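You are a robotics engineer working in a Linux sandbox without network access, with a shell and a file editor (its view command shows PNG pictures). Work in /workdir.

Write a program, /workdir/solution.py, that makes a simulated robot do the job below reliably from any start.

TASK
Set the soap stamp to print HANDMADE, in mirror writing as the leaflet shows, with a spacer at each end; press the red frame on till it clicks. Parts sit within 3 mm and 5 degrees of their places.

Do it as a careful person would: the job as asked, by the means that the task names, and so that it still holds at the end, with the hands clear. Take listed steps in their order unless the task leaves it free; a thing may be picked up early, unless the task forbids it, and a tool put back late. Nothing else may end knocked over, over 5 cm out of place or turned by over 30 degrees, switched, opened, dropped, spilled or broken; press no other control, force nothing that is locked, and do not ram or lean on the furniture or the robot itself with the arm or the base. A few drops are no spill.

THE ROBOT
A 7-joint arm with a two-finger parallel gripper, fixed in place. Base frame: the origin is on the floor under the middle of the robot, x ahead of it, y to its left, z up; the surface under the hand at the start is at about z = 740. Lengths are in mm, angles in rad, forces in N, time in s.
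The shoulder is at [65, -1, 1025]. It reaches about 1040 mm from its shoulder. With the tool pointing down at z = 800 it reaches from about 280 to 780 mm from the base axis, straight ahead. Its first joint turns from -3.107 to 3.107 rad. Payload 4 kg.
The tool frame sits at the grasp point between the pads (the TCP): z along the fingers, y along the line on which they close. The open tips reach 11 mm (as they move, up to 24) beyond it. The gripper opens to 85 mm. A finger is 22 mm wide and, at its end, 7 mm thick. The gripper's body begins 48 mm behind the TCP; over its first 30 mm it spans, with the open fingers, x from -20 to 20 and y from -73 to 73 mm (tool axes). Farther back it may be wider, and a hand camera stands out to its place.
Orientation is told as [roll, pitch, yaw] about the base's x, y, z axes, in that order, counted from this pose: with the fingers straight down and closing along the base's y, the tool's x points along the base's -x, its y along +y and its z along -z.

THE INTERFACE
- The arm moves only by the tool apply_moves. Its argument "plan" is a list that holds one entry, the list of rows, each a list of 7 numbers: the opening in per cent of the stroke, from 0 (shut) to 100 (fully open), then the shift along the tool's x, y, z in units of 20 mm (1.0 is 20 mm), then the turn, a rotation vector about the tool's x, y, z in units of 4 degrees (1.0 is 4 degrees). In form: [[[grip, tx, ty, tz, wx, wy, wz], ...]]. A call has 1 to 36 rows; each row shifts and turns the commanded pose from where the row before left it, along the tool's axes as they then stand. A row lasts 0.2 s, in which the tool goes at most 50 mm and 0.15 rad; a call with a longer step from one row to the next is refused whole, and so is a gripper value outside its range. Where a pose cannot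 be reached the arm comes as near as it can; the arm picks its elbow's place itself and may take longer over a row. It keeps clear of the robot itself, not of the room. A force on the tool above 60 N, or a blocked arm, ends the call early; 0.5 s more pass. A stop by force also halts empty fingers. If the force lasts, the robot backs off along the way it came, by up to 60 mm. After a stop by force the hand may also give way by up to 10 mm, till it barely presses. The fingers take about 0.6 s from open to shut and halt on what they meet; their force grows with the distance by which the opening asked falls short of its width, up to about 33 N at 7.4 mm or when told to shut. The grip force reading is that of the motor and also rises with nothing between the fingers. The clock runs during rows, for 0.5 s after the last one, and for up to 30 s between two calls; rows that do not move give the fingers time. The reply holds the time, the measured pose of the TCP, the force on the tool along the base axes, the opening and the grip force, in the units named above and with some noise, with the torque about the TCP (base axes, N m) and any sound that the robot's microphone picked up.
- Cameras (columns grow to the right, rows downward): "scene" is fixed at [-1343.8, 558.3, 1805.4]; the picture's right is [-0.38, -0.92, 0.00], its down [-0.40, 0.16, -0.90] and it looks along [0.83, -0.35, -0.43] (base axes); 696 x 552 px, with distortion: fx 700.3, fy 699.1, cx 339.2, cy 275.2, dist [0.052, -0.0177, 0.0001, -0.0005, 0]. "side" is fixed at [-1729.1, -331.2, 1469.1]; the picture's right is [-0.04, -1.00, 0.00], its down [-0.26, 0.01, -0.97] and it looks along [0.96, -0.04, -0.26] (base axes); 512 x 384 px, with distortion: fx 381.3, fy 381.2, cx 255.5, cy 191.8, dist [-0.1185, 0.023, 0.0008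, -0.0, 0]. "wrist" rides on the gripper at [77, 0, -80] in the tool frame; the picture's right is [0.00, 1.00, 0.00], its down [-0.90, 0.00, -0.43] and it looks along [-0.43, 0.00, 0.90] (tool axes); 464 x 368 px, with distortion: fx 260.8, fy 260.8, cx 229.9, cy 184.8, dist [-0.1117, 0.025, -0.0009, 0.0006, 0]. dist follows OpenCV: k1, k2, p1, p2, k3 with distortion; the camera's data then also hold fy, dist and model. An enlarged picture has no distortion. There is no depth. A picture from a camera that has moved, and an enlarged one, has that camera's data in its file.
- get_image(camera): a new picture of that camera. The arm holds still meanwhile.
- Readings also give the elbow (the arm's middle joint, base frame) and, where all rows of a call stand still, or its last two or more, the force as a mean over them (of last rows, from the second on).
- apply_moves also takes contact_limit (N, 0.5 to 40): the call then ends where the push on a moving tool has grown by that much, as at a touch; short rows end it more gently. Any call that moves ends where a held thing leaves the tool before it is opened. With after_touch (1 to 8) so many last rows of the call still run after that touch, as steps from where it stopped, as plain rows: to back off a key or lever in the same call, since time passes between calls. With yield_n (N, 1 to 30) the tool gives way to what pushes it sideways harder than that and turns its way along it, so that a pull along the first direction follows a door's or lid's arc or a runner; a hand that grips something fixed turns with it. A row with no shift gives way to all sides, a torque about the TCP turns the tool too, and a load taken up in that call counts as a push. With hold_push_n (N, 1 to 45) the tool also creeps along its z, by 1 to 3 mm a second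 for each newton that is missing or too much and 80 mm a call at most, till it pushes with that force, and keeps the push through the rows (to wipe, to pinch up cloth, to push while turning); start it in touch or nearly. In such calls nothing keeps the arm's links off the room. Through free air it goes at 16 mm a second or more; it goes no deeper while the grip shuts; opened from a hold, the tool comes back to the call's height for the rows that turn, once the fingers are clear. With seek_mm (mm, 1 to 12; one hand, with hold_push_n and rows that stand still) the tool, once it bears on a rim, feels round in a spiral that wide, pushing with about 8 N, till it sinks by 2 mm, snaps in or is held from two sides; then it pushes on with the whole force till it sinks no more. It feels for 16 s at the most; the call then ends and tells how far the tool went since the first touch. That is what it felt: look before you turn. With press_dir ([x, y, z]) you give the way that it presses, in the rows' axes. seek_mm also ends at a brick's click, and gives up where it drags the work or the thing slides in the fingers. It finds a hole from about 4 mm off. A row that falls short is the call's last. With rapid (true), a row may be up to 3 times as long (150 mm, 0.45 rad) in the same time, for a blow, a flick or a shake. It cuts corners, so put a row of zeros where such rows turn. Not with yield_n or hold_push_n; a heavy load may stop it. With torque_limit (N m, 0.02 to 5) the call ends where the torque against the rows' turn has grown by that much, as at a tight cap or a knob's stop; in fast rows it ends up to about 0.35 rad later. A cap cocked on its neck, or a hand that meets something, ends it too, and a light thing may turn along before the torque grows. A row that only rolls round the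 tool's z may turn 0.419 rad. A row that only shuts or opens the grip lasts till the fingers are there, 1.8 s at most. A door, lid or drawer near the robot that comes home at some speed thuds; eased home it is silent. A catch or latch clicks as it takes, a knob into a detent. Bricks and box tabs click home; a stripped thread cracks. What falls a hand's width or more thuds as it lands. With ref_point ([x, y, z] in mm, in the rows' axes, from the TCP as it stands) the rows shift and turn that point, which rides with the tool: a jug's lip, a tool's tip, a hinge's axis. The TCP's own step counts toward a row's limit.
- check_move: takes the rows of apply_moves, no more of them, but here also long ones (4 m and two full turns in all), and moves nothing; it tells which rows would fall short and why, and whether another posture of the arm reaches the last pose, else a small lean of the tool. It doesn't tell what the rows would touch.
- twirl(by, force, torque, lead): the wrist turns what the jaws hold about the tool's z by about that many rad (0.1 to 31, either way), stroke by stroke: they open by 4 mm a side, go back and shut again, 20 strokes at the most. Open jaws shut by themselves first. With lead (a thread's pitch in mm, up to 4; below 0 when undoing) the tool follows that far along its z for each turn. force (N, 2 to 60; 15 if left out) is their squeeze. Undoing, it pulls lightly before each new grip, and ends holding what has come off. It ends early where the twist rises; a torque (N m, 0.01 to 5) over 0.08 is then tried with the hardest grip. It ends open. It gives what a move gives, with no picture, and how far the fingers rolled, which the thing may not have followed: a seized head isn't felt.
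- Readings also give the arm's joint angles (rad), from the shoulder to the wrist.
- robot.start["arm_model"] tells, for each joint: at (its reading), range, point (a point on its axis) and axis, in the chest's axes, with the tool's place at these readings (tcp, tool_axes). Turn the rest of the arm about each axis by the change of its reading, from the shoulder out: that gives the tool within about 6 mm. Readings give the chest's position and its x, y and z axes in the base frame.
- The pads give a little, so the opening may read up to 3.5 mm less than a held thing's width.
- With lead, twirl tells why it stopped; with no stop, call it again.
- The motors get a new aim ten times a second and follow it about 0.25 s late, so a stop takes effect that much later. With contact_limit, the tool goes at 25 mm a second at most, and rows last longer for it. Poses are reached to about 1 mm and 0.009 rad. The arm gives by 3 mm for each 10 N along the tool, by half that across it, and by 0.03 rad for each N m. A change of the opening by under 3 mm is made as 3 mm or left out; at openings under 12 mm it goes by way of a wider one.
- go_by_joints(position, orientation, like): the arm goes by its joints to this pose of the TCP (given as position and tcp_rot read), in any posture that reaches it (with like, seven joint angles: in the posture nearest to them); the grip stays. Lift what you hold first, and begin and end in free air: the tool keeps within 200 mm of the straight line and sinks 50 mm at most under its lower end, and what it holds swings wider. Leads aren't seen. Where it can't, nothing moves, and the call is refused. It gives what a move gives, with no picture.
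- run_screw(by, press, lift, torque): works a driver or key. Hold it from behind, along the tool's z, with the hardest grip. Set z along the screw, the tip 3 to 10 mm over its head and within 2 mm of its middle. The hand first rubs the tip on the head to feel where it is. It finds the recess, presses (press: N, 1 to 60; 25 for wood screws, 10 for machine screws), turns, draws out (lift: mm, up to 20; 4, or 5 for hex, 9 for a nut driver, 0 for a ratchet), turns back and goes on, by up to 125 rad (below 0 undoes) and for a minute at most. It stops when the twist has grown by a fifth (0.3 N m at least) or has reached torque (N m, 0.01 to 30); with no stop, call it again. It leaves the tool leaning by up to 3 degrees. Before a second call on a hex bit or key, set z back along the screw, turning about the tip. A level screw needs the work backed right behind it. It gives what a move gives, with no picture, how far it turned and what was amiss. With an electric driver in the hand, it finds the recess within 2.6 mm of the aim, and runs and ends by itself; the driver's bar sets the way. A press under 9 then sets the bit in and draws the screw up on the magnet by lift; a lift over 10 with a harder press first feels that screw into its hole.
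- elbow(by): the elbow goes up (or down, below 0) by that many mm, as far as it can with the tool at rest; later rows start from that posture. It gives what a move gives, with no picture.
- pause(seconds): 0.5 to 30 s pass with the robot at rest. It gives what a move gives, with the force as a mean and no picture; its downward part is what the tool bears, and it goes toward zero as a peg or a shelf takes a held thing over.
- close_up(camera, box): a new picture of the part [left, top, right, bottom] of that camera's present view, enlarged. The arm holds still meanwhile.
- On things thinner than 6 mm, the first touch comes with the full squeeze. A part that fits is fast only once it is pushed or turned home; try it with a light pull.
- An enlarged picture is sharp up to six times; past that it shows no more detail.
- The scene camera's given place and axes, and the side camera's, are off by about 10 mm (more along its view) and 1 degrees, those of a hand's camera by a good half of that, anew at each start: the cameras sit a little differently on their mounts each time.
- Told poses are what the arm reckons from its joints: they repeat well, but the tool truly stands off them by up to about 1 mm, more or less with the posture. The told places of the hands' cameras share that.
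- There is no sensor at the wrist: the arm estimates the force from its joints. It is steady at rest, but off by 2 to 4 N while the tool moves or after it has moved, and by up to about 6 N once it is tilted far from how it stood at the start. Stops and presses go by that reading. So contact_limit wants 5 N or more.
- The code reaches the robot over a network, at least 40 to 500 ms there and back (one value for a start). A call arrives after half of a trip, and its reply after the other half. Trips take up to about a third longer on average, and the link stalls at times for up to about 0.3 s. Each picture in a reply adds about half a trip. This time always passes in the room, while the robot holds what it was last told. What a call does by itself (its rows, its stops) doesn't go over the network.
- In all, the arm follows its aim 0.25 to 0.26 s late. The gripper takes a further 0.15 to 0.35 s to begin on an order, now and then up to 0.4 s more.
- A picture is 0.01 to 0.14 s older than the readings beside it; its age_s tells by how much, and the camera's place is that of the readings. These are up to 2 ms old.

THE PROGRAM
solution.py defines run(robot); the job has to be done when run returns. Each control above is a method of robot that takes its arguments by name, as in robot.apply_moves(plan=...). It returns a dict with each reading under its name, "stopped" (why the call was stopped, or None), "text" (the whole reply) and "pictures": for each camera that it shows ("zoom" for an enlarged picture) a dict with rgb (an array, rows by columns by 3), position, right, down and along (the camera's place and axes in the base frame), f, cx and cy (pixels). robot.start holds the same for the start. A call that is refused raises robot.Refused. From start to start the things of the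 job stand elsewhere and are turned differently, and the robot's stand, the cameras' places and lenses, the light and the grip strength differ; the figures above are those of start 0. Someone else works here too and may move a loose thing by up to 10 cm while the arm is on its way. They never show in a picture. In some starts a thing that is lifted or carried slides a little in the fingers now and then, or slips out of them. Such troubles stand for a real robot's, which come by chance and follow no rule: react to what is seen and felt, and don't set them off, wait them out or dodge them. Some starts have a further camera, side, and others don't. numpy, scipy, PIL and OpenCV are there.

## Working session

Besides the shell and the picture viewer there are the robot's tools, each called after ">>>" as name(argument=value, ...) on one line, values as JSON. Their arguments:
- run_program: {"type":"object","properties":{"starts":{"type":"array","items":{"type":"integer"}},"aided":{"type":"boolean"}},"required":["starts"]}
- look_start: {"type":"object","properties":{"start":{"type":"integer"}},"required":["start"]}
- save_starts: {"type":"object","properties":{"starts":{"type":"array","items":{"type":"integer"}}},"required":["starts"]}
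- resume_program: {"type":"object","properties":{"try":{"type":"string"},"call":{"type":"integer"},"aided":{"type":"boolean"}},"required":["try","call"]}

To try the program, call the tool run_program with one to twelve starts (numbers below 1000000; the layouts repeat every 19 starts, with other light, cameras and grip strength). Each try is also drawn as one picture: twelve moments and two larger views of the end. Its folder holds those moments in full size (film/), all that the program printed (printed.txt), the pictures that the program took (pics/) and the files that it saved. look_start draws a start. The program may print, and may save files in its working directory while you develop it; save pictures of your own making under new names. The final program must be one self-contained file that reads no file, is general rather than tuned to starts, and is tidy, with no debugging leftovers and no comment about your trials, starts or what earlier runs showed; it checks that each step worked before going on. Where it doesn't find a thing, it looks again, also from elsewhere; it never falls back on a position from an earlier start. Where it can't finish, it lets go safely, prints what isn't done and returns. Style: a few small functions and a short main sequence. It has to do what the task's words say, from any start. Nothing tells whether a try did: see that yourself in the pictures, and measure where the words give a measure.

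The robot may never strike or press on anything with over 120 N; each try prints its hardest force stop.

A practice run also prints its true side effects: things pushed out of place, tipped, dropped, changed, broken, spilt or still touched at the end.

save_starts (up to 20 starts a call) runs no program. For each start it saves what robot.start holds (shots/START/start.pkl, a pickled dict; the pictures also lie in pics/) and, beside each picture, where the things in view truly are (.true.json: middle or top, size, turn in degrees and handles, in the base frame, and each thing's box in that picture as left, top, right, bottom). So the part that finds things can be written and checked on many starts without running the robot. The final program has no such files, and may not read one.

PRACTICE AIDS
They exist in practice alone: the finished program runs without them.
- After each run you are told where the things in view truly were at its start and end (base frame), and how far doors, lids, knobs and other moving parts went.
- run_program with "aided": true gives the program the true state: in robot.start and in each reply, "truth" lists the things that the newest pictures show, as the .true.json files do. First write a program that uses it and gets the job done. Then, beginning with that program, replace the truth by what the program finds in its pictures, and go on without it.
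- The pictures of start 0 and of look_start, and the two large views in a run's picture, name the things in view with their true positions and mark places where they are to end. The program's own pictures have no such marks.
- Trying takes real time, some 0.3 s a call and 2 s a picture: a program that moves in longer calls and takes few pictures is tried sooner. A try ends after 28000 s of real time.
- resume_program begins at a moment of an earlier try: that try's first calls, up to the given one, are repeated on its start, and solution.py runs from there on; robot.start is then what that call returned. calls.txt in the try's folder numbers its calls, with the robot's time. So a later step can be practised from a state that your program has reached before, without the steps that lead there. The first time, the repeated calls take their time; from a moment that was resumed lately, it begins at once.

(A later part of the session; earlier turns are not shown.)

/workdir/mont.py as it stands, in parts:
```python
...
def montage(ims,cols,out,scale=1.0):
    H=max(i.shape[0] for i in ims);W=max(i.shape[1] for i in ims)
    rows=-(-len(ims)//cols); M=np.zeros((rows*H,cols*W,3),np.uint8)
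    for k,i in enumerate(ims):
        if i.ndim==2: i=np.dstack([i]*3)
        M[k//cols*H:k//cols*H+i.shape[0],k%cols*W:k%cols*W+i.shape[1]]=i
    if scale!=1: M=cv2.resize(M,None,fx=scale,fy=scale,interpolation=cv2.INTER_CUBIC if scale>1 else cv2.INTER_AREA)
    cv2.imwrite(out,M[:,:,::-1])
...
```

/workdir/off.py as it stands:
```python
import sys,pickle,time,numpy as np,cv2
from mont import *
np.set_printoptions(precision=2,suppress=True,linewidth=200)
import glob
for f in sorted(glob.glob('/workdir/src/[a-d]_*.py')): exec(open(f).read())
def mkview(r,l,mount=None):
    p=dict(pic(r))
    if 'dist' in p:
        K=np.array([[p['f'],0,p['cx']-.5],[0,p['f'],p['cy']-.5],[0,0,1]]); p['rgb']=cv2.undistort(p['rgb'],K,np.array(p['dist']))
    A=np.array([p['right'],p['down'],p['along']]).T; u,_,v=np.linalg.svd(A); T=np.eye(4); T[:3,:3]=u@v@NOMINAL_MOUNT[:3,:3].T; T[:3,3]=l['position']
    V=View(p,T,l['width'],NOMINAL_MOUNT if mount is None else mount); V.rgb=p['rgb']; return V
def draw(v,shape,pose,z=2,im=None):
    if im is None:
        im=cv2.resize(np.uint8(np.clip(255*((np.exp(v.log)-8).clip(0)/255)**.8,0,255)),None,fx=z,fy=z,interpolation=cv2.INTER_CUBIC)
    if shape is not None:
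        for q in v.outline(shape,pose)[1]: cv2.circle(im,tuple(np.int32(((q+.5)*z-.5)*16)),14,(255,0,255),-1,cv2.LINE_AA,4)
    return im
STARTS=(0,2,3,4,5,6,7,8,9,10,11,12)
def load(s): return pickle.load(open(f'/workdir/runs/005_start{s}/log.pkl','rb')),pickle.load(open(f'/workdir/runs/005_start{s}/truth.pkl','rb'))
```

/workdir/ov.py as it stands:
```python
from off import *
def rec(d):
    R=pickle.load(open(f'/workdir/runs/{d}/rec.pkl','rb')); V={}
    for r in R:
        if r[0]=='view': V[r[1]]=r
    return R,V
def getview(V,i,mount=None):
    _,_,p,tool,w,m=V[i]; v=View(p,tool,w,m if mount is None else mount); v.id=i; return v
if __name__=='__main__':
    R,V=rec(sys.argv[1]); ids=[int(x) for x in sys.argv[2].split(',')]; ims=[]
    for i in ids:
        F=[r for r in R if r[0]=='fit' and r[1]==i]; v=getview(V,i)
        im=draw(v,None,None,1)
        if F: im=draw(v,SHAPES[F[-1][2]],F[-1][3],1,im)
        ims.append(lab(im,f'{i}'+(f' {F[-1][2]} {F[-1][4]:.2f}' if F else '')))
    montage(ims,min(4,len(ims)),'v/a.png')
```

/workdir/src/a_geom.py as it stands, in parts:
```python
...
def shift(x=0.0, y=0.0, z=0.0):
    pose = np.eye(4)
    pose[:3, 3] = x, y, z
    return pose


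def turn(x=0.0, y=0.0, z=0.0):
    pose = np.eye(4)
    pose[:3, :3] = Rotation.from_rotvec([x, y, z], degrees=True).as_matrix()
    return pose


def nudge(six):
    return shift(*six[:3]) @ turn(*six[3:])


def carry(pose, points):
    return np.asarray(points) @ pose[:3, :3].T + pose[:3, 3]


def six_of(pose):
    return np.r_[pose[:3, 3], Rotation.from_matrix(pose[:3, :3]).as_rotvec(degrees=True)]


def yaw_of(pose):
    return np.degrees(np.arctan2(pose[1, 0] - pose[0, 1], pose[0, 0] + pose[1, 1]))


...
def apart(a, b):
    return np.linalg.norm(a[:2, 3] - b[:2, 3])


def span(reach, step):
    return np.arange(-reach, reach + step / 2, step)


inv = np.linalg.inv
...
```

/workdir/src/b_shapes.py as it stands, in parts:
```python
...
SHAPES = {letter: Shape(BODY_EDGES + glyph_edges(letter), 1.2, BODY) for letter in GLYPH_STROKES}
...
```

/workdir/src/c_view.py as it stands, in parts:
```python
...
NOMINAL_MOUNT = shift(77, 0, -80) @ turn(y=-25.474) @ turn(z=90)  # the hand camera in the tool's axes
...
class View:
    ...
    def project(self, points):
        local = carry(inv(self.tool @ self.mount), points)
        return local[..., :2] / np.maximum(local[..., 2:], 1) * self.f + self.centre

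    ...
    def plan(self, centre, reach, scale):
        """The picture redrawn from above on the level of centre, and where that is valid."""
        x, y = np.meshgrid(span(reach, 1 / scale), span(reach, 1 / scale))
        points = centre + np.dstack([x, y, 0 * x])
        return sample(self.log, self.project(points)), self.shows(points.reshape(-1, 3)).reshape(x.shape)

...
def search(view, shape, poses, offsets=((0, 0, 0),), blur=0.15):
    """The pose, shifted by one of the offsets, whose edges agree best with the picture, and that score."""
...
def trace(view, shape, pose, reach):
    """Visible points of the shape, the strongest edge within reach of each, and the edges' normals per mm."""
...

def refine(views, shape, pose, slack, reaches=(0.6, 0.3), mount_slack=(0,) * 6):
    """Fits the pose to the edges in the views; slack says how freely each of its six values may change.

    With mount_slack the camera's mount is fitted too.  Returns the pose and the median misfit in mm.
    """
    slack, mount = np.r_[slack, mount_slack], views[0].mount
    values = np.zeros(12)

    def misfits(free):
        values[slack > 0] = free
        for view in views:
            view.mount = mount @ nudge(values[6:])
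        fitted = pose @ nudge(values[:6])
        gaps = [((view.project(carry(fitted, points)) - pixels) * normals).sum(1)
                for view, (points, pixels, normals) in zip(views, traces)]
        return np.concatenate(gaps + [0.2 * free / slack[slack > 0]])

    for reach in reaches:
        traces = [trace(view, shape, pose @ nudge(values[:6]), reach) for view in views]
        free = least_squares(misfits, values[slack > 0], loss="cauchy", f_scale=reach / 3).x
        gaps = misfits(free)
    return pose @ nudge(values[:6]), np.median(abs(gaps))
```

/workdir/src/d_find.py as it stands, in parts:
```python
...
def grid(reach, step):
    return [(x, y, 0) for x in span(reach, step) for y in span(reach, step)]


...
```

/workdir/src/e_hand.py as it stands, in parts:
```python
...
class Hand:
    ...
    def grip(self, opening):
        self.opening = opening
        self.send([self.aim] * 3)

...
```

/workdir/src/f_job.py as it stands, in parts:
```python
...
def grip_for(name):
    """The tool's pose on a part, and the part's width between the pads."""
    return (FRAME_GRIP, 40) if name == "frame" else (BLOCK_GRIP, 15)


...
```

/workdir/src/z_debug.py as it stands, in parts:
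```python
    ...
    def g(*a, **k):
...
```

View /workdir/v/b.png

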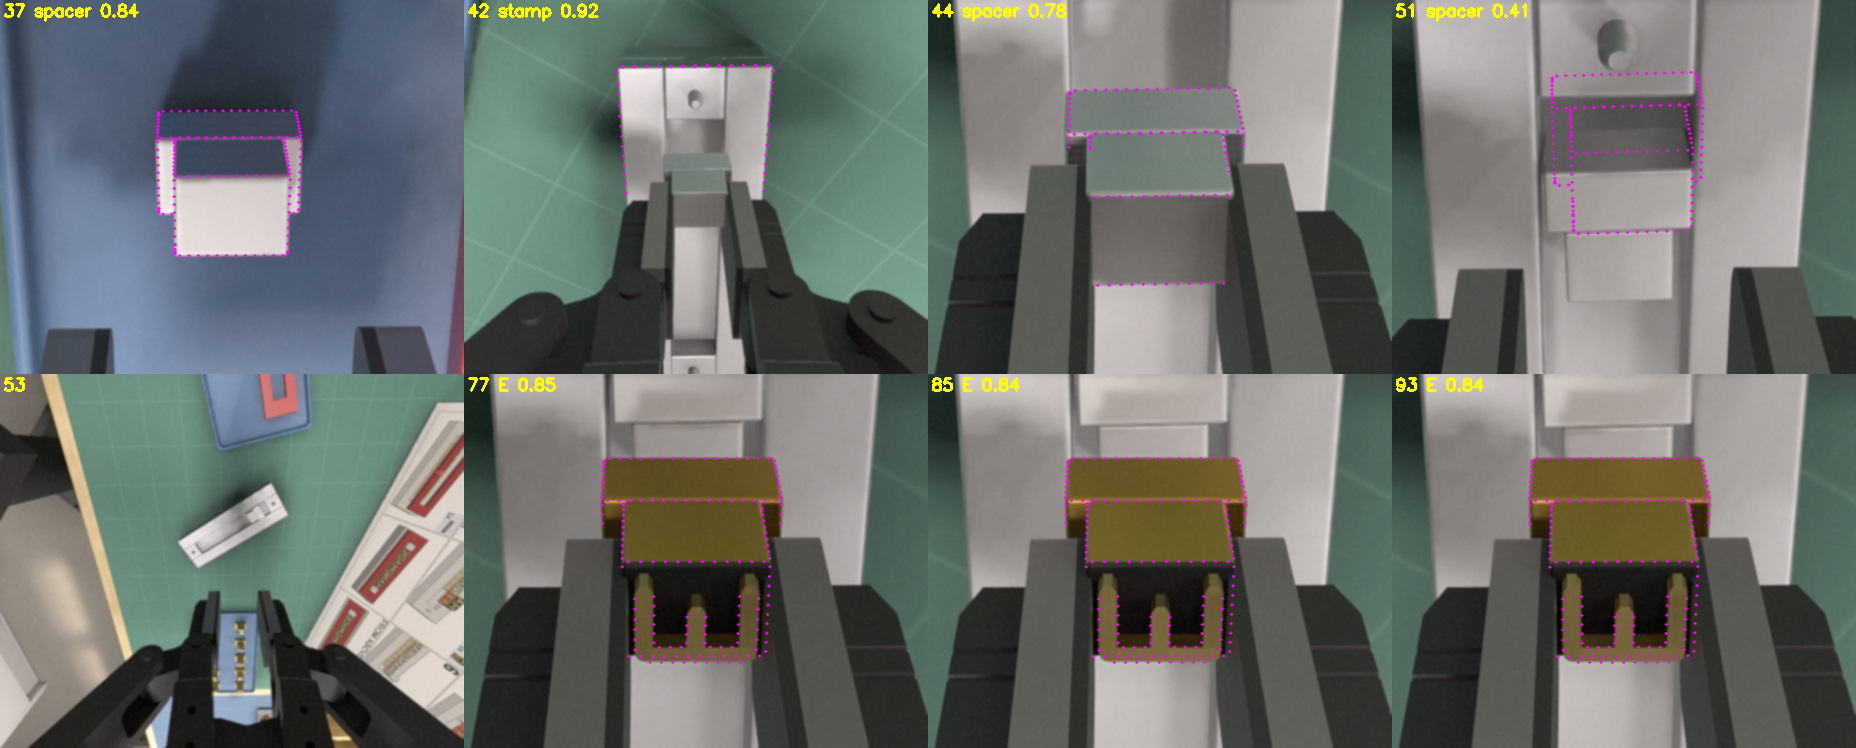

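```bash
cd /workdir && cat > x.py <<'E'
from ov import *
R,V=rec('009_start5')
m=[r for r in R if r[0]=='move'][30]
print(m[6].keys()); t=m[6].get('truth'); print(str(t)[:1200])
print(V[49][2].keys())
E
python3 x.py; ls runs/009_start5/pics | head -5;  ls runs/009_start5/pics | wc -l; grep -ac "left the tool" runs/00[679]*/dbg.txt; python3 ov.py 009_start5 265,267,272,276
```

```text
dict_keys(['stopped', 'text', 'time', 'position', 'tcp_rot', 'wrist_force', 'wrist_torque', 'width', 'gripper_force', 'joint angles', 'elbow', "joints allow a turn about the tool's z of", 'chest position', 'chest axes', 'truth'])
[{'name': 'steel stamp block', 'centre': [540.0, 348.0, 755.0], 'size': [160.0, 52.0, 31.0], 'yaw': -34.0, 'tilt': 0, 'foot_top_z': [740.0, 771.0]}, {'name': 'letter e block', 'centre': [701.0, 143.0, 756.0], 'size': [12.0, 20.0, 24.0], 'yaw': -48.0, 'tilt': 0, 'foot_top_z': [744.0, 768.0]}, {'name': 'letter d block', 'centre': [661.0, 106.0, 756.0], 'size': [12.0, 20.0, 24.0], 'yaw': -48.0, 'tilt': 0, 'foot_top_z': [744.0, 768.0]}, {'name': 'letter a block', 'centre': [717.0, 44.0, 756.0], 'size': [12.0, 20.0, 24.0], 'yaw': -48.0, 'tilt': 0, 'foot_top_z': [744.0, 768.0]}, {'name': 'letter m block', 'centre': [644.0, 205.0, 756.0], 'size': [12.0, 20.0, 24.0], 'yaw': -48.0, 'tilt': 0, 'foot_top_z': [744.0, 768.0]}, {'name': 'letter d block', 'centre': [757.0, 81.0, 756.0], 'size': [12.0, 20.0, 24.0], 'yaw': -48.0, 'tilt': 0, 'foot_top_z': [744.0, 768.0]}, {'name': 'letter n block', 'centre': [604.0, 168.0, 756.0], 'size': [12.0, 20.0, 24.0], 'yaw': -48.0, 'tilt': 0, 'foot_top_z': [744.0, 768.0]}, {'name': 'letter a block', 'centre': [729.0, 112.0, 756.0], 'size': [12.0, 20.0, 24.0], 'yaw': -48.0, 'tilt': 0, 'foot_top_z': [744.0, 768.0]}, {'name': 'letter h block', 'centre':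 [689.0, 
dict_keys(['position', 'right', 'down', 'along', 'f', 'cx', 'cy', 'age_s', 'rgb'])
000_scene.json
000_scene.png
000_side.json
000_side.png
000_wrist.json
208
runs/006_start1/dbg.txt:1
runs/007_start0/dbg.txt:0
runs/007_start2/dbg.txt:1
runs/007_start3/dbg.txt:2
runs/007_start4/dbg.txt:0
runs/009_start10/dbg.txt:0
runs/009_start11/dbg.txt:2
runs/009_start13/dbg.txt:0
runs/009_start5/dbg.txt:1
runs/009_start6/dbg.txt:1
runs/009_start7/dbg.txt:0
runs/009_start8/dbg.txt:0
runs/009_start9/dbg.txt:0
```

View /workdir/v/a.png

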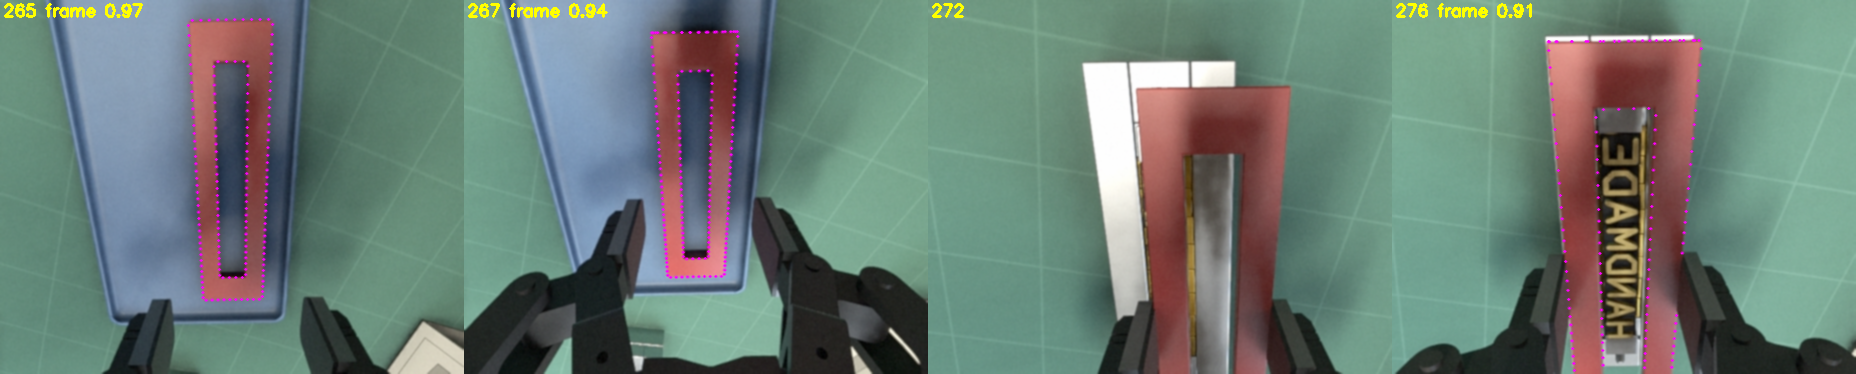

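```bash
cd /workdir && cat > x.py <<'E'
from ov import *
import glob,os
exec(open('src/e_hand.py').read()); exec(open('src/f_job.py').read())
for d in sorted(glob.glob('runs/00[679]_*')):
    d=os.path.basename(d); R,V=rec(d)
    txt=open(f'runs/{d}/dbg.txt').read()
    held=[int(l[1:l.index(']')]) for l in txt.split('\n') if 'HELD' in l]
    out=[]
    for i in held:
        f=[r for r in R if r[0]=='fit' and r[1]==i][-1]; name=f[2]; grip=grip_for(name)[0]
        est=six_of(grip@inv(V[i][3])@f[3])
        L=[]
        for m in [r for r in R if r[0]=='move' and i-2<r[1]<=i+2]:
            tool=m[5]; nom=tool@inv(grip); h=4.8 if name=='frame' else 10.75 if name=='spacer' else 12
            c=carry(nom,(0,0,h)); t=min(m[6]['truth'],key=lambda t:np.linalg.norm(np.array(t['centre'])-c))
            L.append([*(carry(inv(nom),t['centre'])-(0,0,h)),t['tilt'],m[6]['width']])
        L=np.mean(L,0)
        out.append((name,est,L))
    E=np.array([[o[1][0],o[1][2],o[2][0],o[2][2]] for o in out])
    print(d)
    for n,e,l in out:
        if abs(e[[0,2]]).max()>1.2 or n=='frame' or abs(l[[0,2]]-np.median(E[:,2:],0)).max()>1.2: print('   %-7s'%n,e,' true',l)
    if len(E): print('   median',np.median(E,0))
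E
python3 x.py
```

```text
006_start1
   spacer  [ 1.13  0.12 -1.26  0.13 -0.17 -0.3 ]  true [-0.64 -0.26  1.2   1.   14.7 ]
   D       [ 1.28  0.   -1.01  0.02 -0.56 -0.27]  true [ 0.43 -0.25  0.76  0.   15.  ]
   M       [ 0.69  0.   -2.85 -0.11 -1.89 -0.17]  true [-1.02 -0.31 -1.31  1.   14.7 ]
   D       [ 0.06  0.07 -2.19  0.07 -1.44 -0.  ]  true [-1.    0.   -1.36  0.5  14.7 ]
   A       [ 1.13 -0.2  -2.72  0.56  0.05 -0.29]  true [-1.17 -0.25  0.86  0.   14.7 ]
   spacer  [ 2.54 -0.39 -2.6  -0.01  0.05  0.52]  true [ 0.07 -0.11  1.04  1.   15.  ]
   spacer  [ 2.48 -0.38 -2.52 -0.01  0.05  0.48]  true [ 0.07  0.07  1.14  1.   15.  ]
   spacer  [ 2.52 -0.39 -2.58 -0.01  0.11  0.49]  true [ 0.01  0.16  1.24  1.   15.  ]
   spacer  [ 2.46 -0.37 -2.55  0.03  0.15  0.52]  true [ 0.01  0.16  1.24  1.   15.  ]
   spacer  [ 2.16 -0.29 -2.23  0.22  0.33  0.17]  true [ 0.06 -0.23  1.29  1.   15.  ]
   median [ 0.71 -1.13 -0.48  0.81]
007_start0
   spacer  [ 0.27 -0.47 -1.54  0.08  0.76 -0.21]  true [ 0.66  0.59 -0.79  0.67 14.7 ]
   A       [-0.43 -0.47  1.51  0.13 -0.03 -0.02]  true [-0.56  0.63  2.18  0.   14.7 ]
   M       [ 0.17 -0.51  1.63 -0.02  0.25 -0.17]  true [ 0.18  0.34  2.32  0.   14.7 ]
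   A       [-1.04 -0.38  0.88  0.42  0.01  0.01]  true [-1.38  0.81  1.71  0.   14.7 ]
   median [ 0.17  0.85 -0.12  1.36]
007_start2
   spacer  [-0.19 -0.34  1.52 -0.   -0.94 -0.16]  true [-0.53 -0.3   2.15  0.67 14.7 ]
   E       [-0.06 -0.36 -0.9  -0.01 -0.12 -0.08]  true [-0.03 -0.16 -0.67  0.   14.7 ]
   spacer  [ 1.15 -0.24 -1.79 -0.03  2.76 -0.32]  true [ 0.34 -0.18  0.91  2.   14.7 ]
   frame   [-0.24 -0.42 -0.28 -0.06  0.06 -0.29]  true [-0.23 -0.1   0.87  0.   39.9 ]
   median [ 0.06  0.17 -0.23  0.99]
007_start3
   spacer  [ 0.83 -0.3  -0.78 -0.89 -0.52 -0.29]  true [-0.49  0.01  0.82  0.33 14.8 ]
   M       [ 0.82 -0.12 -2.1   0.01 -0.14 -0.25]  true [-0.76  0.4   0.35  0.   14.8 ]
   spacer  [-0.2  -0.08 -4.85 -0.07 -2.07  0.01]  true [-1.36  0.31 -2.81  0.67 14.8 ]
   median [ 0.1   0.16 -1.13  2.45]
007_start4
   spacer  [-0.25 -0.13  1.34  0.05  0.66 -0.01]  true [-0.17  0.04  3.13  0.67 14.8 ]
   frame   [ 0.3  -0.14 -1.05 -0.03  0.47 -0.04]  true [ 0.27 -0.01  2.33  0.33 40.2 ]
   median [ 0.36 -0.45 -0.17  2.59]
009_start10
009_start11
   spacer  [-0.87  0.33  1.47  0.01  0.33 -0.  ]  true [-1.52 -0.22  2.42  0.67 14.7 ]
   median [ 0.08  0.16 -0.92  1.76]
009_start13
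   spacer  [ 0.63 -0.02 -1.18 -0.04  0.77  0.05]  true [ 0.58  0.15 -0.64  0.67 14.8 ]
   N       [ 0.87  0.   -1.88  0.04  0.04  0.06]  true [ 0.36  0.15 -1.03  0.   14.8 ]
   spacer  [-1.08 -0.19  1.79 -0.72  0.81 -0.18]  true [-1.15 -0.06  2.01  1.   14.8 ]
   frame   [-0.78  0.4  -0.65  3.17  0.43  0.05]  true [-0.52  0.1   0.56  2.   40.  ]
   median [-0.03 -0.38 -0.39  0.85]
009_start5
   E       [ 0.1   0.1   0.86 -0.13 -0.1  -0.06]  true [-1.52 -0.65  2.5   0.   15.  ]
   A       [ 1.32  0.14 -1.33  0.21 -0.02  0.13]  true [-0.71 -0.4   0.57  0.   15.  ]
   M       [ 0.47  0.09 -2.38 -0.27 -1.38 -0.16]  true [-1.7  -0.52 -0.07  0.33 15.  ]
   D       [ 0.96  0.1  -2.86 -0.09 -0.21  0.08]  true [-0.88 -0.52 -1.3   0.   15.  ]
   N       [-0.38  0.1   0.99 -0.19 -0.08  0.13]  true [-1.61  0.12  2.35  0.   15.  ]
   frame   [ 0.11 -0.4  -0.29 -6.03  0.47 -0.08]  true [-1.17 -0.06  1.42  3.67 40.1 ]
   median [ 0.1  -0.29 -1.52  0.88]
009_start6
   spacer  [ 1.79 -0.06 -4.84  0.04  1.58  0.15]  true [ 0.25 -0.22 -0.84  1.33 14.7 ]
   N       [ 0.49 -0.16  0.42 -0.11  0.3   0.13]  true [-0.21 -0.36  1.99  0.   14.7 ]
   H       [ 0.64 -0.15 -1.26 -0.13 -0.64  0.09]  true [-0.   -0.02 -0.24  0.33 14.7 ]
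   spacer  [ 1.96 -0.02 -3.17 -0.01  1.74 -0.1 ]  true [ 0.35 -0.11  0.59  1.33 14.7 ]
   frame   [-0.78 -0.05 -2.06 -1.79  0.87  0.09]  true [ 0.08 -0.42 -0.13  1.33 40.  ]
   median [ 0.09 -0.61 -0.17  0.59]
009_start7
   M       [-0.32 -0.31  0.97  0.13  0.38 -0.11]  true [-1.47  0.11  3.    0.   14.8 ]
   spacer  [ 1.85 -0.36 -2.51 -0.57  2.5  -0.21]  true [ 0.03  0.27  1.59  1.33 14.8 ]
   frame   [ 0.46 -0.47 -4.91  0.02  0.21  0.  ]  true [-0.05  0.1  -2.7   0.   40.  ]
   median [ 0.29 -0.15 -0.5   1.63]
009_start8
   spacer  [ 2.03 -0.08 -3.13  0.    1.9  -0.08]  true [ 0.33 -0.09  0.69  1.67 14.8 ]
   E       [ 0.1   0.02 -1.77  0.03 -1.33  0.15]  true [-0.91 -0.18 -0.46  0.33 14.8 ]
   A       [ 0.69  0.32 -2.21  1.    0.23  0.51]  true [ 0.18 -0.43 -0.05  0.33 14.8 ]
   M       [ 0.32  0.08 -2.55 -0.04 -0.88  0.29]  true [-0.42 -0.26 -0.43  0.33 14.8 ]
   D       [ 0.77  0.03 -2.96  0.03 -0.71  0.16]  true [ 0.29 -0.17 -1.48  0.33 14.8 ]
   A       [ 1.9   0.14 -1.5   0.08  0.22  0.42]  true [ 0.61 -0.15  0.91  0.   14.8 ]
   H       [0.28 0.08 1.1  0.13 0.18 0.01]  true [-0.01 -0.15  2.9   0.   14.8 ]
   spacer  [ 0.45  0.19 -3.12  0.   -0.78  0.47]  true [-0.75  0.27 -0.51  0.67 14.8 ]
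   frame   [ 0.3  -0.63  0.01 -5.8   0.24  0.1 ]  true [-0.27 -0.03  1.09  3.   40.  ]
   median [ 0.35 -1.77 -0.12  0.69]
009_start9
   spacer  [ 2.38 -0.32 -3.41 -0.86  1.97  0.07]  true [-0.07  0.68  1.09  1.67 14.8 ]
   median [-0.14  0.19 -0.57  1.27]
```

```bash
cd /workdir && cat > x.py <<'E'
from ov import *
import glob,os
for d in sorted(glob.glob('runs/00[679]_*')):
    d=os.path.basename(d); R,V=rec(d)
    m=[r for r in R if r[0]=='move'][-1][6]['truth']
    fits=[r for r in R if r[0]=='fit' and r[2]=='stamp' and r[4]>.6]
    if not fits: continue
    st=[t for t in m if 'stamp' in t['name']][0]
    S=shift(*st['centre'])@turn(z=yaw_of(fits[-1][3]))
    L=sorted([(carry(inv(S),t['centre']),t['name']) for t in m if 'block' in t['name'] and 'stamp' not in t['name']],key=lambda a:a[0][0])
    print(d,' '.join('%s %.1f'%(n.split()[1][0] if 'letter' in n else '_',p[0]) for p,n in L if abs(p[1])<5 and abs(p[0])<70))
E
python3 x.py; cat shots/0/pics/000_scene.true.json | head -c 1500; echo; ls shots/0 shots/0/pics
```

```text
006_start1 e -42.7 d -31.1 a -19.4 m -8.0 d 3.6 n 15.8 a 28.3 h 51.3
007_start0 e -42.2 a -18.6 m -7.2 d 5.0 n 16.6 a 28.0 h 40.2
007_start2 e -43.3 d -31.1 a -19.8 m -7.8 d 4.2 n 16.3 a 28.3 h 39.6
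007_start3 e -42.5 d -30.9 a -18.4 m -6.7 d 5.0 n 16.6 a 28.7 h 40.8
007_start4 e -43.0 d -31.6 a -19.4 m -7.8 d 4.4 n 15.8 a 28.0 h 39.7
009_start11 e -42.4 d -30.2 a -16.6 a -10.3
009_start13 e -43.2 d -31.1 a -19.1 m -8.1 d 4.0 n 16.0 a 28.1 h 40.1
009_start5 e -43.3 d -31.6 a -19.4 m -7.2 d 3.6 n 15.8 a 28.0 h 40.2
009_start6 e -42.5 d -30.4 a -19.2 m -7.1 d 4.9 n 16.6 a 28.6 h 40.7
009_start7 e -42.6 d -30.6 a -19.8 m -7.8 d 4.4 n 16.4 a 27.8 h 40.6
009_start8 e -43.2 d -30.8 a -18.7 m -7.3 d 4.1 n 16.5 a 27.9 h 40.3
009_start9 e -42.7
{"time_s": 0.0, "things": [{"name": "steel stamp block", "centre": [389.0, 411.0, 755.0], "size": [160.0, 52.0, 31.0], "yaw": 54.0, "tilt": 0, "foot_top_z": [740.0, 771.0], "box": [109, 345, 172, 370]}, {"name": "letter e block", "centre": [568.0, 228.0, 756.0], "size": [12.0, 20.0, 24.0], "yaw": -34.0, "tilt": 0, "foot_top_z": [744.0, 768.0], "box": [190, 311, 198, 320]}, {"name": "letter d block", "centre": [538.0, 183.0, 756.0], "size": [12.0, 20.0, 24.0], "yaw": -34.0, "tilt": 0, "foot_top_z": [744.0, 768.0], "box": [207, 313, 214, 322]}, {"name": "letter a block", "centre": [608.0, 136.0, 756.0], "size": [12.0, 20.0, 24.0], "yaw": -34.0, "tilt": 0, "foot_top_z": [744.0, 768.0], "box": [217, 300, 224, 309]}, {"name": "letter m block", "centre": [499.0, 274.0, 756.0], "size": [12.0, 20.0, 24.0], "yaw": -34.0, "tilt": 0, "foot_top_z": [744.0, 768.0], "box": [179, 324, 187, 333]}, {"name": "letter d block", "centre": [638.0, 181.0, 756.0], "size": [12.0, 20.0, 24.0], "yaw": -34.0, "tilt": 0, "foot_top_z": [744.0, 768.0], "box": [200, 298, 208, 307]}, {"name": "letter n block", "centre": [469.0, 230.0, 756.0], "size": [12.0, 20.0, 24.0], "yaw": -34.0, "tilt": 0, "foot_top_z": [744.0, 768.0], "box": [196, 326, 204, 336]}, {"name": "letter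 a block", "centre": [603.0, 204.0, 756.0], "size": [12.0, 20.0, 24.0], "yaw": -34.0, "tilt": 0, "foot_top_z": [744.0, 768.0], "box": [195, 305, 203, 314]}, {"name": "letter h block", "centre": [573.0, 159.0, 756.0], "size": [12.0, 20.0, 24.0]
shots/0:
pics
start.pkl

shots/0/pics:
000_scene.json
000_scene.png
000_scene.true.json
000_side.json
000_side.png
000_side.true.json
000_wrist.json
000_wrist.png
000_wrist.true.json
```

View /workdir/runs/009_start6/film.png

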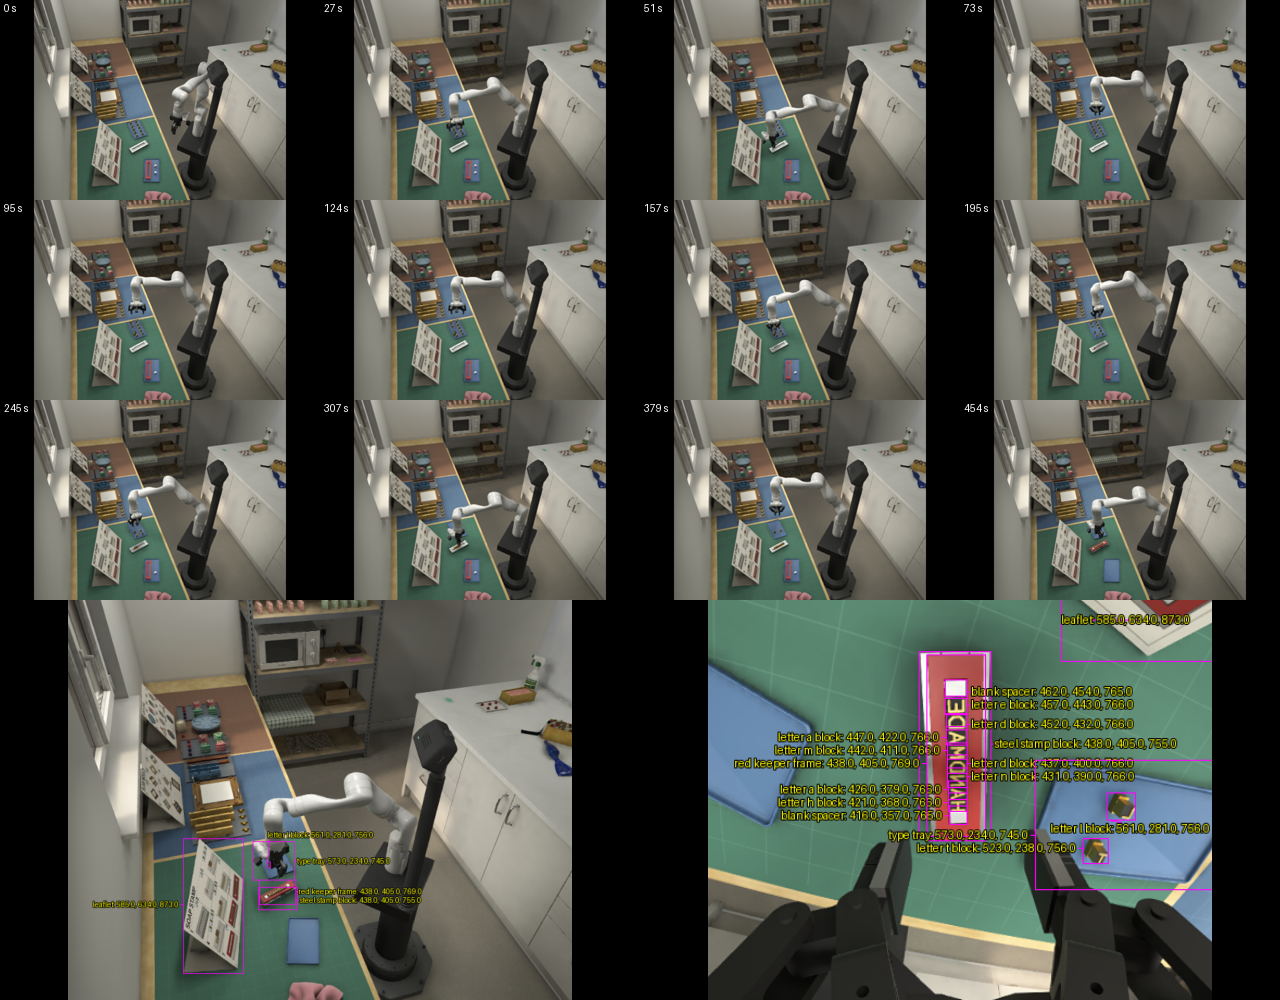

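```bash
cd /workdir && cat > x.py <<'E'
from ov import *
R,V=rec('009_start10')
ids=[i for i in V if 3<i<22]
views=[getview(V,i,NOMINAL_MOUNT) for i in ids]
st=[r for r in R if r[0]=='fit'][0][3]
s,e=refine(views, SHAPES["stamp"], st, (20, 20, 2, 0, 0, 10), (14, 8, 4, 2, 1, 0.8), (8, 8, 8, 2, 2, 2))
print(six_of(s),e,six_of(inv(NOMINAL_MOUNT)@views[0].mount))
sc=[search(v,SHAPES['stamp'],[s])[1] for v in views]; print(np.array(sc))
montage([lab(draw(v,SHAPES['stamp'],s,1),'%.2f'%c) for v,c in zip(views,sc)],5,'v/a.png',0.85)
print([t for t in [r for r in R if r[0]=='move'][5][6]['truth'] if 'stamp' in t['name']])
E
python3 x.py
```

```text
[436.21 400.58 758.39   0.     0.    59.4 ] 0.3101230850148847 [-2.2  -2.11 10.92 -0.56 -0.17 -1.91]
[ 0.84  0.86  0.38  0.61 -0.    0.22  0.31  0.32  0.83]
[{'name': 'steel stamp block', 'centre': [443.0, 397.0, 755.0], 'size': [160.0, 52.0, 31.0], 'yaw': -123.0, 'tilt': 0, 'foot_top_z': [740.0, 771.0]}]
```

View /workdir/v/a.png

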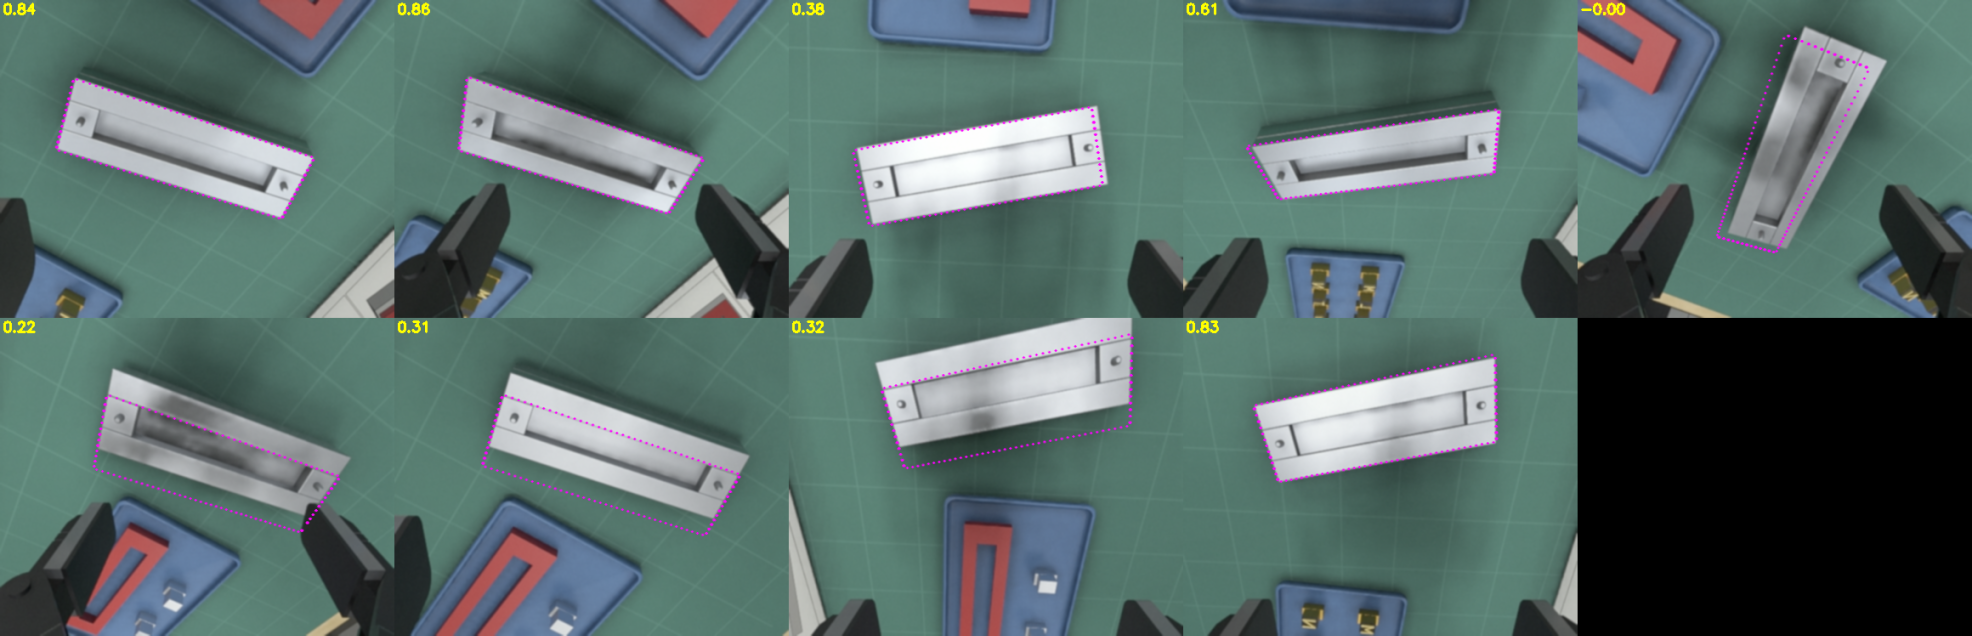

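```bash
cd /workdir && cp -r src src_v1 && python3 - <<'E'
import re
p='src/c_view.py'; s=open(p).read()
old=s[s.index('def refine('):]
new='''def refine(views, shape, pose, slack, reaches=(0.6, 0.3), mount_slack=(0,) * 6, guesses=None):
    """Fits the pose to the edges in the views; slack says how freely each of its six values may change.

    With mount_slack the camera's mount is fitted too, beginning with a guess of the pose for each view.
    """
    slack, mount = np.r_[slack, mount_slack], views[0].mount
    values, guesses = np.zeros(12), guesses or [pose] * len(views)

    def misfits(free):
        values[slack > 0] = free
        for view in views:
            view.mount = mount @ nudge(values[6:])
        fitted = pose @ nudge(values[:6])
        gaps = np.concatenate([((view.project(carry(fitted, points)) - pixels) * normals).sum(1)
                               for view, (points, pixels, normals) in zip(views, traces)])
        return np.r_[np.sign(gaps) * np.sqrt(np.log1p((3 * gaps / reach) ** 2)), free / slack[slack > 0]]

    for reach in reaches:
        traces = [trace(view, shape, guess, reach) for view, guess in zip(views, guesses)]
        misfits(least_squares(misfits, values[slack > 0], max_nfev=30).x)
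        guesses = [pose @ nudge(values[:6])] * len(views)
    return guesses[0]


'''
open(p,'w').write(s.replace(old,new))
E
cat > x.py <<'E'
from ov import *
import glob,os
for d in sorted(glob.glob('runs/00[679]_*')):
    d=os.path.basename(d); R,V=rec(d)
    ids=[i for i in V if 3<i<22]
    if len(ids)!=9: print(d,ids); continue
    views=[getview(V,i,NOMINAL_MOUNT) for i in ids]
    st=[r for r in R if r[0]=='fit'][0][3]; t=time.time()
    G=[search(v,SHAPES['stamp'],[st@turn(z=a) for a in span(4,2)],grid(48,2),blur=2) for v in views]
    s=refine(views, SHAPES["stamp"], st, (20, 20, 2, 0, 0, 10), (8, 4, 2, 1, 0.8), (8, 8, 8, 2, 2, 2),[g[0] for g in G])
    sc=[search(v,SHAPES['stamp'],[s])[1] for v in views]
    old=[r for r in R if r[0]=='view'][-1][5]
    print(d,six_of(s)[2].round(2),six_of(inv(NOMINAL_MOUNT)@views[0].mount),six_of(inv(old)@views[0].mount)[:3],'%.2f %.2f'%(min(g[1] for g in G),min(sc)),'%.0f'%max(apart(g[0],st) for g in G),'%.1fs'%(time.time()-t))
E
python3 x.py
```

```text
006_start1 763.81 [ 6.74  1.98 -4.06 -0.27  0.02 -0.91] [ 0.16 -0.44  0.03] 0.71 0.89 16 1.9s
007_start0 [4, 6, 7, 9, 11, 13, 15, 17, 19, 21]
007_start2 763.57 [-0.81 -5.28 -3.   -0.11  0.11  0.13] [ 0.01  0.   -0.  ] 0.92 0.85 11 1.9s
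007_start3 763.66 [ 2.88 -3.68 -8.24  0.17  0.21  0.02] [-0. -0. -0.] 0.75 0.81 16 1.9s
007_start4 [5, 6, 8, 9, 11, 13, 15, 17, 19, 20]
009_start10 762.69 [-5.34  6.55 10.11 -0.41 -0.01  0.07] [-5.34  6.55 10.11] 0.83 0.86 28 1.8s
009_start11 763.66 [ 6.2  -0.43  3.73 -0.61 -0.08  0.15] [ 0.01 -0.02 -0.  ] 0.88 0.81 13 1.7s
009_start13 763.35 [ 1.56  3.64 -1.11  0.28 -0.41  0.2 ] [ 0. -0. -0.] 0.80 0.89 6 1.4s
009_start5 763.78 [-4.12  1.68 -3.91 -0.03  0.36  0.83] [ 0.01 -0.01  0.  ] 0.81 0.85 6 1.5s
009_start6 763.44 [-3.81  4.8   0.78 -0.24 -0.33  0.48] [-0.01 -0.    0.  ] 0.88 0.90 16 1.7s
009_start7 762.94 [ 1.27 -3.28  1.75 -0.03 -0.11  0.02] [ 0.    0.   -0.01] 0.92 0.91 6 1.5s
009_start8 [4, 5, 7, 9, 11, 13, 15, 17, 19, 21]
009_start9 764.22 [ -5.07  -0.82 -12.28  -0.13  -0.07   0.42] [-0.01  0.01 -0.01] 0.65 0.86 13 1.3s
```

```bash
cd /workdir && cat > x.py <<'E'
from ov import *
import glob,os
exec(open('src/e_hand.py').read()); exec(open('src/f_job.py').read())
def fit(view,name):
    grip=grip_for(name)[0]; shape=SHAPES[name]
    nominal=view.tool@inv(grip)
    pivot = nominal @ shift(z=grip[2, 3] - 20)
    poses = [pivot @ turn(y=pitch) @ shift(z=20 - grip[2, 3]) for pitch in span(18, 2)]
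    if name=='frame':
        offsets = [pivot[:3, :3] @ (x, y, z) for x in span(5, 0.5) for y in span(0.6, 0.6) for z in span(5, 0.7) - 2]
        slack=(2,1,2,0,3,.5)
    else:
        offsets = [pivot[:3, :3] @ (0, y, z) for y in span(0.6, 0.3) for z in span(9, 0.3) - 2]
        slack=(0,1,2,0,.5,0)
    pose, _ = search(view, shape, poses, offsets, blur=0.25)
    pose = refine([view], shape, pose, slack)
    return six_of(inv(nominal)@pose), search(view,shape,[pose])[1]
for d in sorted(glob.glob('runs/00[679]_*')):
    d=os.path.basename(d); R,V=rec(d)
    txt=open(f'runs/{d}/dbg.txt').read()
    held=[int(l[1:l.index(']')]) for l in txt.split('\n') if 'HELD' in l]
    out=[]
    for i in held:
        f=[r for r in R if r[0]=='fit' and r[1]==i][-1]; name=f[2]; grip=grip_for(name)[0]
        est,sc=fit(getview(V,i),name)
        L=[]
        for m in [r for r in R if r[0]=='move' and i-4<r[1]<=i]:
            tool=m[5]; nom=tool@inv(grip); h=4.8 if name=='frame' else 10.75 if name=='spacer' else 12
            c=carry(nom,(0,0,h)); t=min(m[6]['truth'],key=lambda t:np.linalg.norm(np.array(t['centre'])-c))
            L.append([*(carry(inv(nom),t['centre'])-(0,0,h)),t['tilt']])
        L=L[-1]
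        out.append((name,est,np.array(L),sc))
    if not out: continue
    E=np.array([o[1][:3]-o[2][:3] for o in out]); M=np.median(E,0)
    print(d,M,' '.join('%s:%.0f/%.0f'%(o[0][0],o[1][4],o[2][3]) for o in out[:12]), 'minscore %.2f'%min(o[3] for o in out))
    for (n,e,l,sc),dd in zip(out,E):
        if abs(dd-M).max()>1.3 or n=='frame': print('   %-7s'%n,e,' true',l,'%.2f'%sc)
E
python3 x.py
```

```text
006_start1 [ 0.57  0.03 -0.36] s:0/1 E:-0/0 D:-0/0 A:-0/0 M:-1/2 D:-1/0 N:0/0 A:0/0 H:-0/0 H:-0/0 H:-0/0 H:-0/0 minscore 0.70
   A       [ 0.   -0.02 -0.64 -0.    0.11  0.  ]  true [-0.95 -0.1   1.11  0.  ] 0.82
007_start0 [ 0.4  -0.96 -0.66] s:-1/0 E:-0/0 D:1/0 A:0/0 M:0/0 D:-0/0 N:0/0 A:1/0 H:0/0 minscore 0.62
   A       [-0.   -0.6  -0.86 -0.    0.78  0.  ]  true [-1.33  1.18  1.9   0.  ] 0.88
007_start2 [-0.03 -0.22 -0.56] s:-1/0 E:-0/0 D:-0/0 A:0/0 M:0/0 D:0/0 N:0/0 A:-0/0 H:-0/0 s:1/0 f:0/0 minscore 0.61
   frame   [-0.24 -0.41 -0.27  0.    0.06 -0.28]  true [-0.13 -0.42  0.9   0.  ] 0.92
007_start3 [ 1.47 -0.48 -2.49] s:-1/1 E:0/0 D:0/0 A:0/0 M:-0/0 D:0/0 N:-0/0 A:-0/0 H:-0/0 s:-2/2 minscore 0.77
   spacer  [ 0.58 -0.12 -0.32  0.   -0.71  0.  ]  true [-0.06  0.34  0.84  1.  ] 0.81
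007_start4 [ 0.7  -0.25 -2.66] s:-1/0 E:-0/0 D:0/0 A:0/0 M:0/0 D:-0/0 N:0/0 A:-0/0 H:0/0 s:1/0 f:0/0 minscore 0.66
   frame   [ 0.3  -0.14 -1.04  0.    0.47 -0.04]  true [ 0.07 -0.22  2.5   0.  ] 0.90
009_start11 [ 1.57  0.54 -2.09] s:-0/0 E:-0/0 D:-0/0 A:-0/0 A:0/0 A:0/0 A:-0/0 A:-0/0 A:-0/1 A:-0/1 A:-0/1 minscore 0.76
   spacer  [ 0.61  0.37 -0.83  0.   -0.37 -0.  ]  true [-1.52  0.    2.74  0.  ] 0.76
009_start13 [ 0.41 -0.03 -1.35] s:0/0 E:-0/1 D:0/0 A:0/0 M:0/0 D:-0/1 N:-0/0 A:0/0 H:0/0 s:1/1 f:1/0 minscore 0.72
   frame   [-0.83  0.06 -0.71  0.    0.68  0.09]  true [-0.81 -0.09  0.8   0.  ] 0.93
009_start5 [ 1.72  0.4  -2.02] s:-1/0 E:-0/0 D:-0/0 A:1/0 M:-1/1 D:1/0 N:0/0 A:0/0 H:-0/0 s:-1/0 f:-0/0 minscore 0.76
   A       [ 0.    0.08 -0.07  0.    1.   -0.  ]  true [-0.19 -0.03  0.8   0.  ] 0.77
   frame   [ 0.17  0.44 -1.21  0.   -0.43 -0.12]  true [-1.    0.04  1.6   0.  ] 0.89
009_start6 [ 0.32  0.36 -1.32] s:-1/0 E:0/0 D:-0/0 A:0/0 M:0/0 D:0/0 N:0/0 A:-0/0 H:-1/1 s:-1/0 f:0/0 minscore 0.70
   frame   [-0.7  -0.   -1.62 -0.    0.45 -0.06]  true [ 0.34 -0.36 -0.3   0.  ] 0.92
009_start7 [ 0.87 -0.3  -1.6 ] s:-1/0 E:-0/0 D:-0/0 A:0/0 M:1/0 D:-0/0 N:-0/0 A:-0/0 H:0/0 s:-0/0 f:0/0 minscore 0.75
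   frame   [ 0.46 -0.48 -4.91  0.    0.21  0.01]  true [ 0.16 -0.19 -2.7   0.  ] 0.91
009_start8 [ 0.61  0.16 -1.87] s:-1/1 E:-1/1 D:0/1 A:0/1 M:-1/1 D:-1/1 N:0/0 A:-1/0 H:0/0 s:-1/2 f:0/3 minscore 0.73
   A       [ 0.   -0.28  1.8   0.   -1.13  0.  ]  true [ 0.88 -0.03  1.11  0.  ] 0.73
   frame   [ 0.29  0.22 -0.85 -0.    0.24  0.28]  true [-0.54  0.5   0.8   3.  ] 0.89
009_start9 [ 1.3  -1.25 -2.38] s:-0/1 E:-0/0 E:-0/0 E:-0/0 E:0/0 E:0/0 E:-0/0 E:0/0 E:-0/0 minscore 0.70
   spacer  [ 0.58 -0.45  0.33  0.   -0.4   0.  ]  true [-0.3   0.8   1.36  1.  ] 0.70
```

```bash
cd /workdir && cat > x.py <<'E'
from ov import *
import glob,os
ims=[]
for d in sorted(glob.glob('runs/00[679]_*')):
    d=os.path.basename(d); R,V=rec(d)
    fits=[r for r in R if r[0]=='fit' and r[2]=='stamp' and r[4]>.5]; S=fits[-1][3]; mount=[r for r in R if r[0]=='view'][-1][5]
    W=[getview(V,i,mount) for i in V if V[i][2]['f']<270 and V[i][4]>20]
    v=min(W,key=lambda v:np.linalg.norm(v.tool[:2,3]-S[:2,3]))
    c=S[:3,3]-(0,0,24); plan,valid=v.plan(c,250,0.5)
    tint = plan[..., ::2] - plan[..., 1:2]
    mat = valid & (tint[..., 0] < -0.2) & (tint[..., 1] < tint[..., 0] + 0.35)
    D=cv2.distanceTransform(cv2.medianBlur(np.uint8(mat),3),cv2.DIST_L2,5)*2
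    im=np.uint8(np.clip(np.exp(plan)-8,0,255))*valid[...,None]; im[D>40]=(255,255,0); im[D>50]=(255,128,0); im[D>60]=(255,0,0)
    u=np.array([65,0])-c[:2]; r=np.linalg.norm(u); u/=r
    cv2.line(im,(125,125),tuple(np.int32(125+u*120)),(255,0,255),1)
    ims.append(lab(im,d[4:]+' r%.0f'%r))
montage(ims,5,'v/a.png',1.4)
E
python3 x.py
```

```text
(no output)
```

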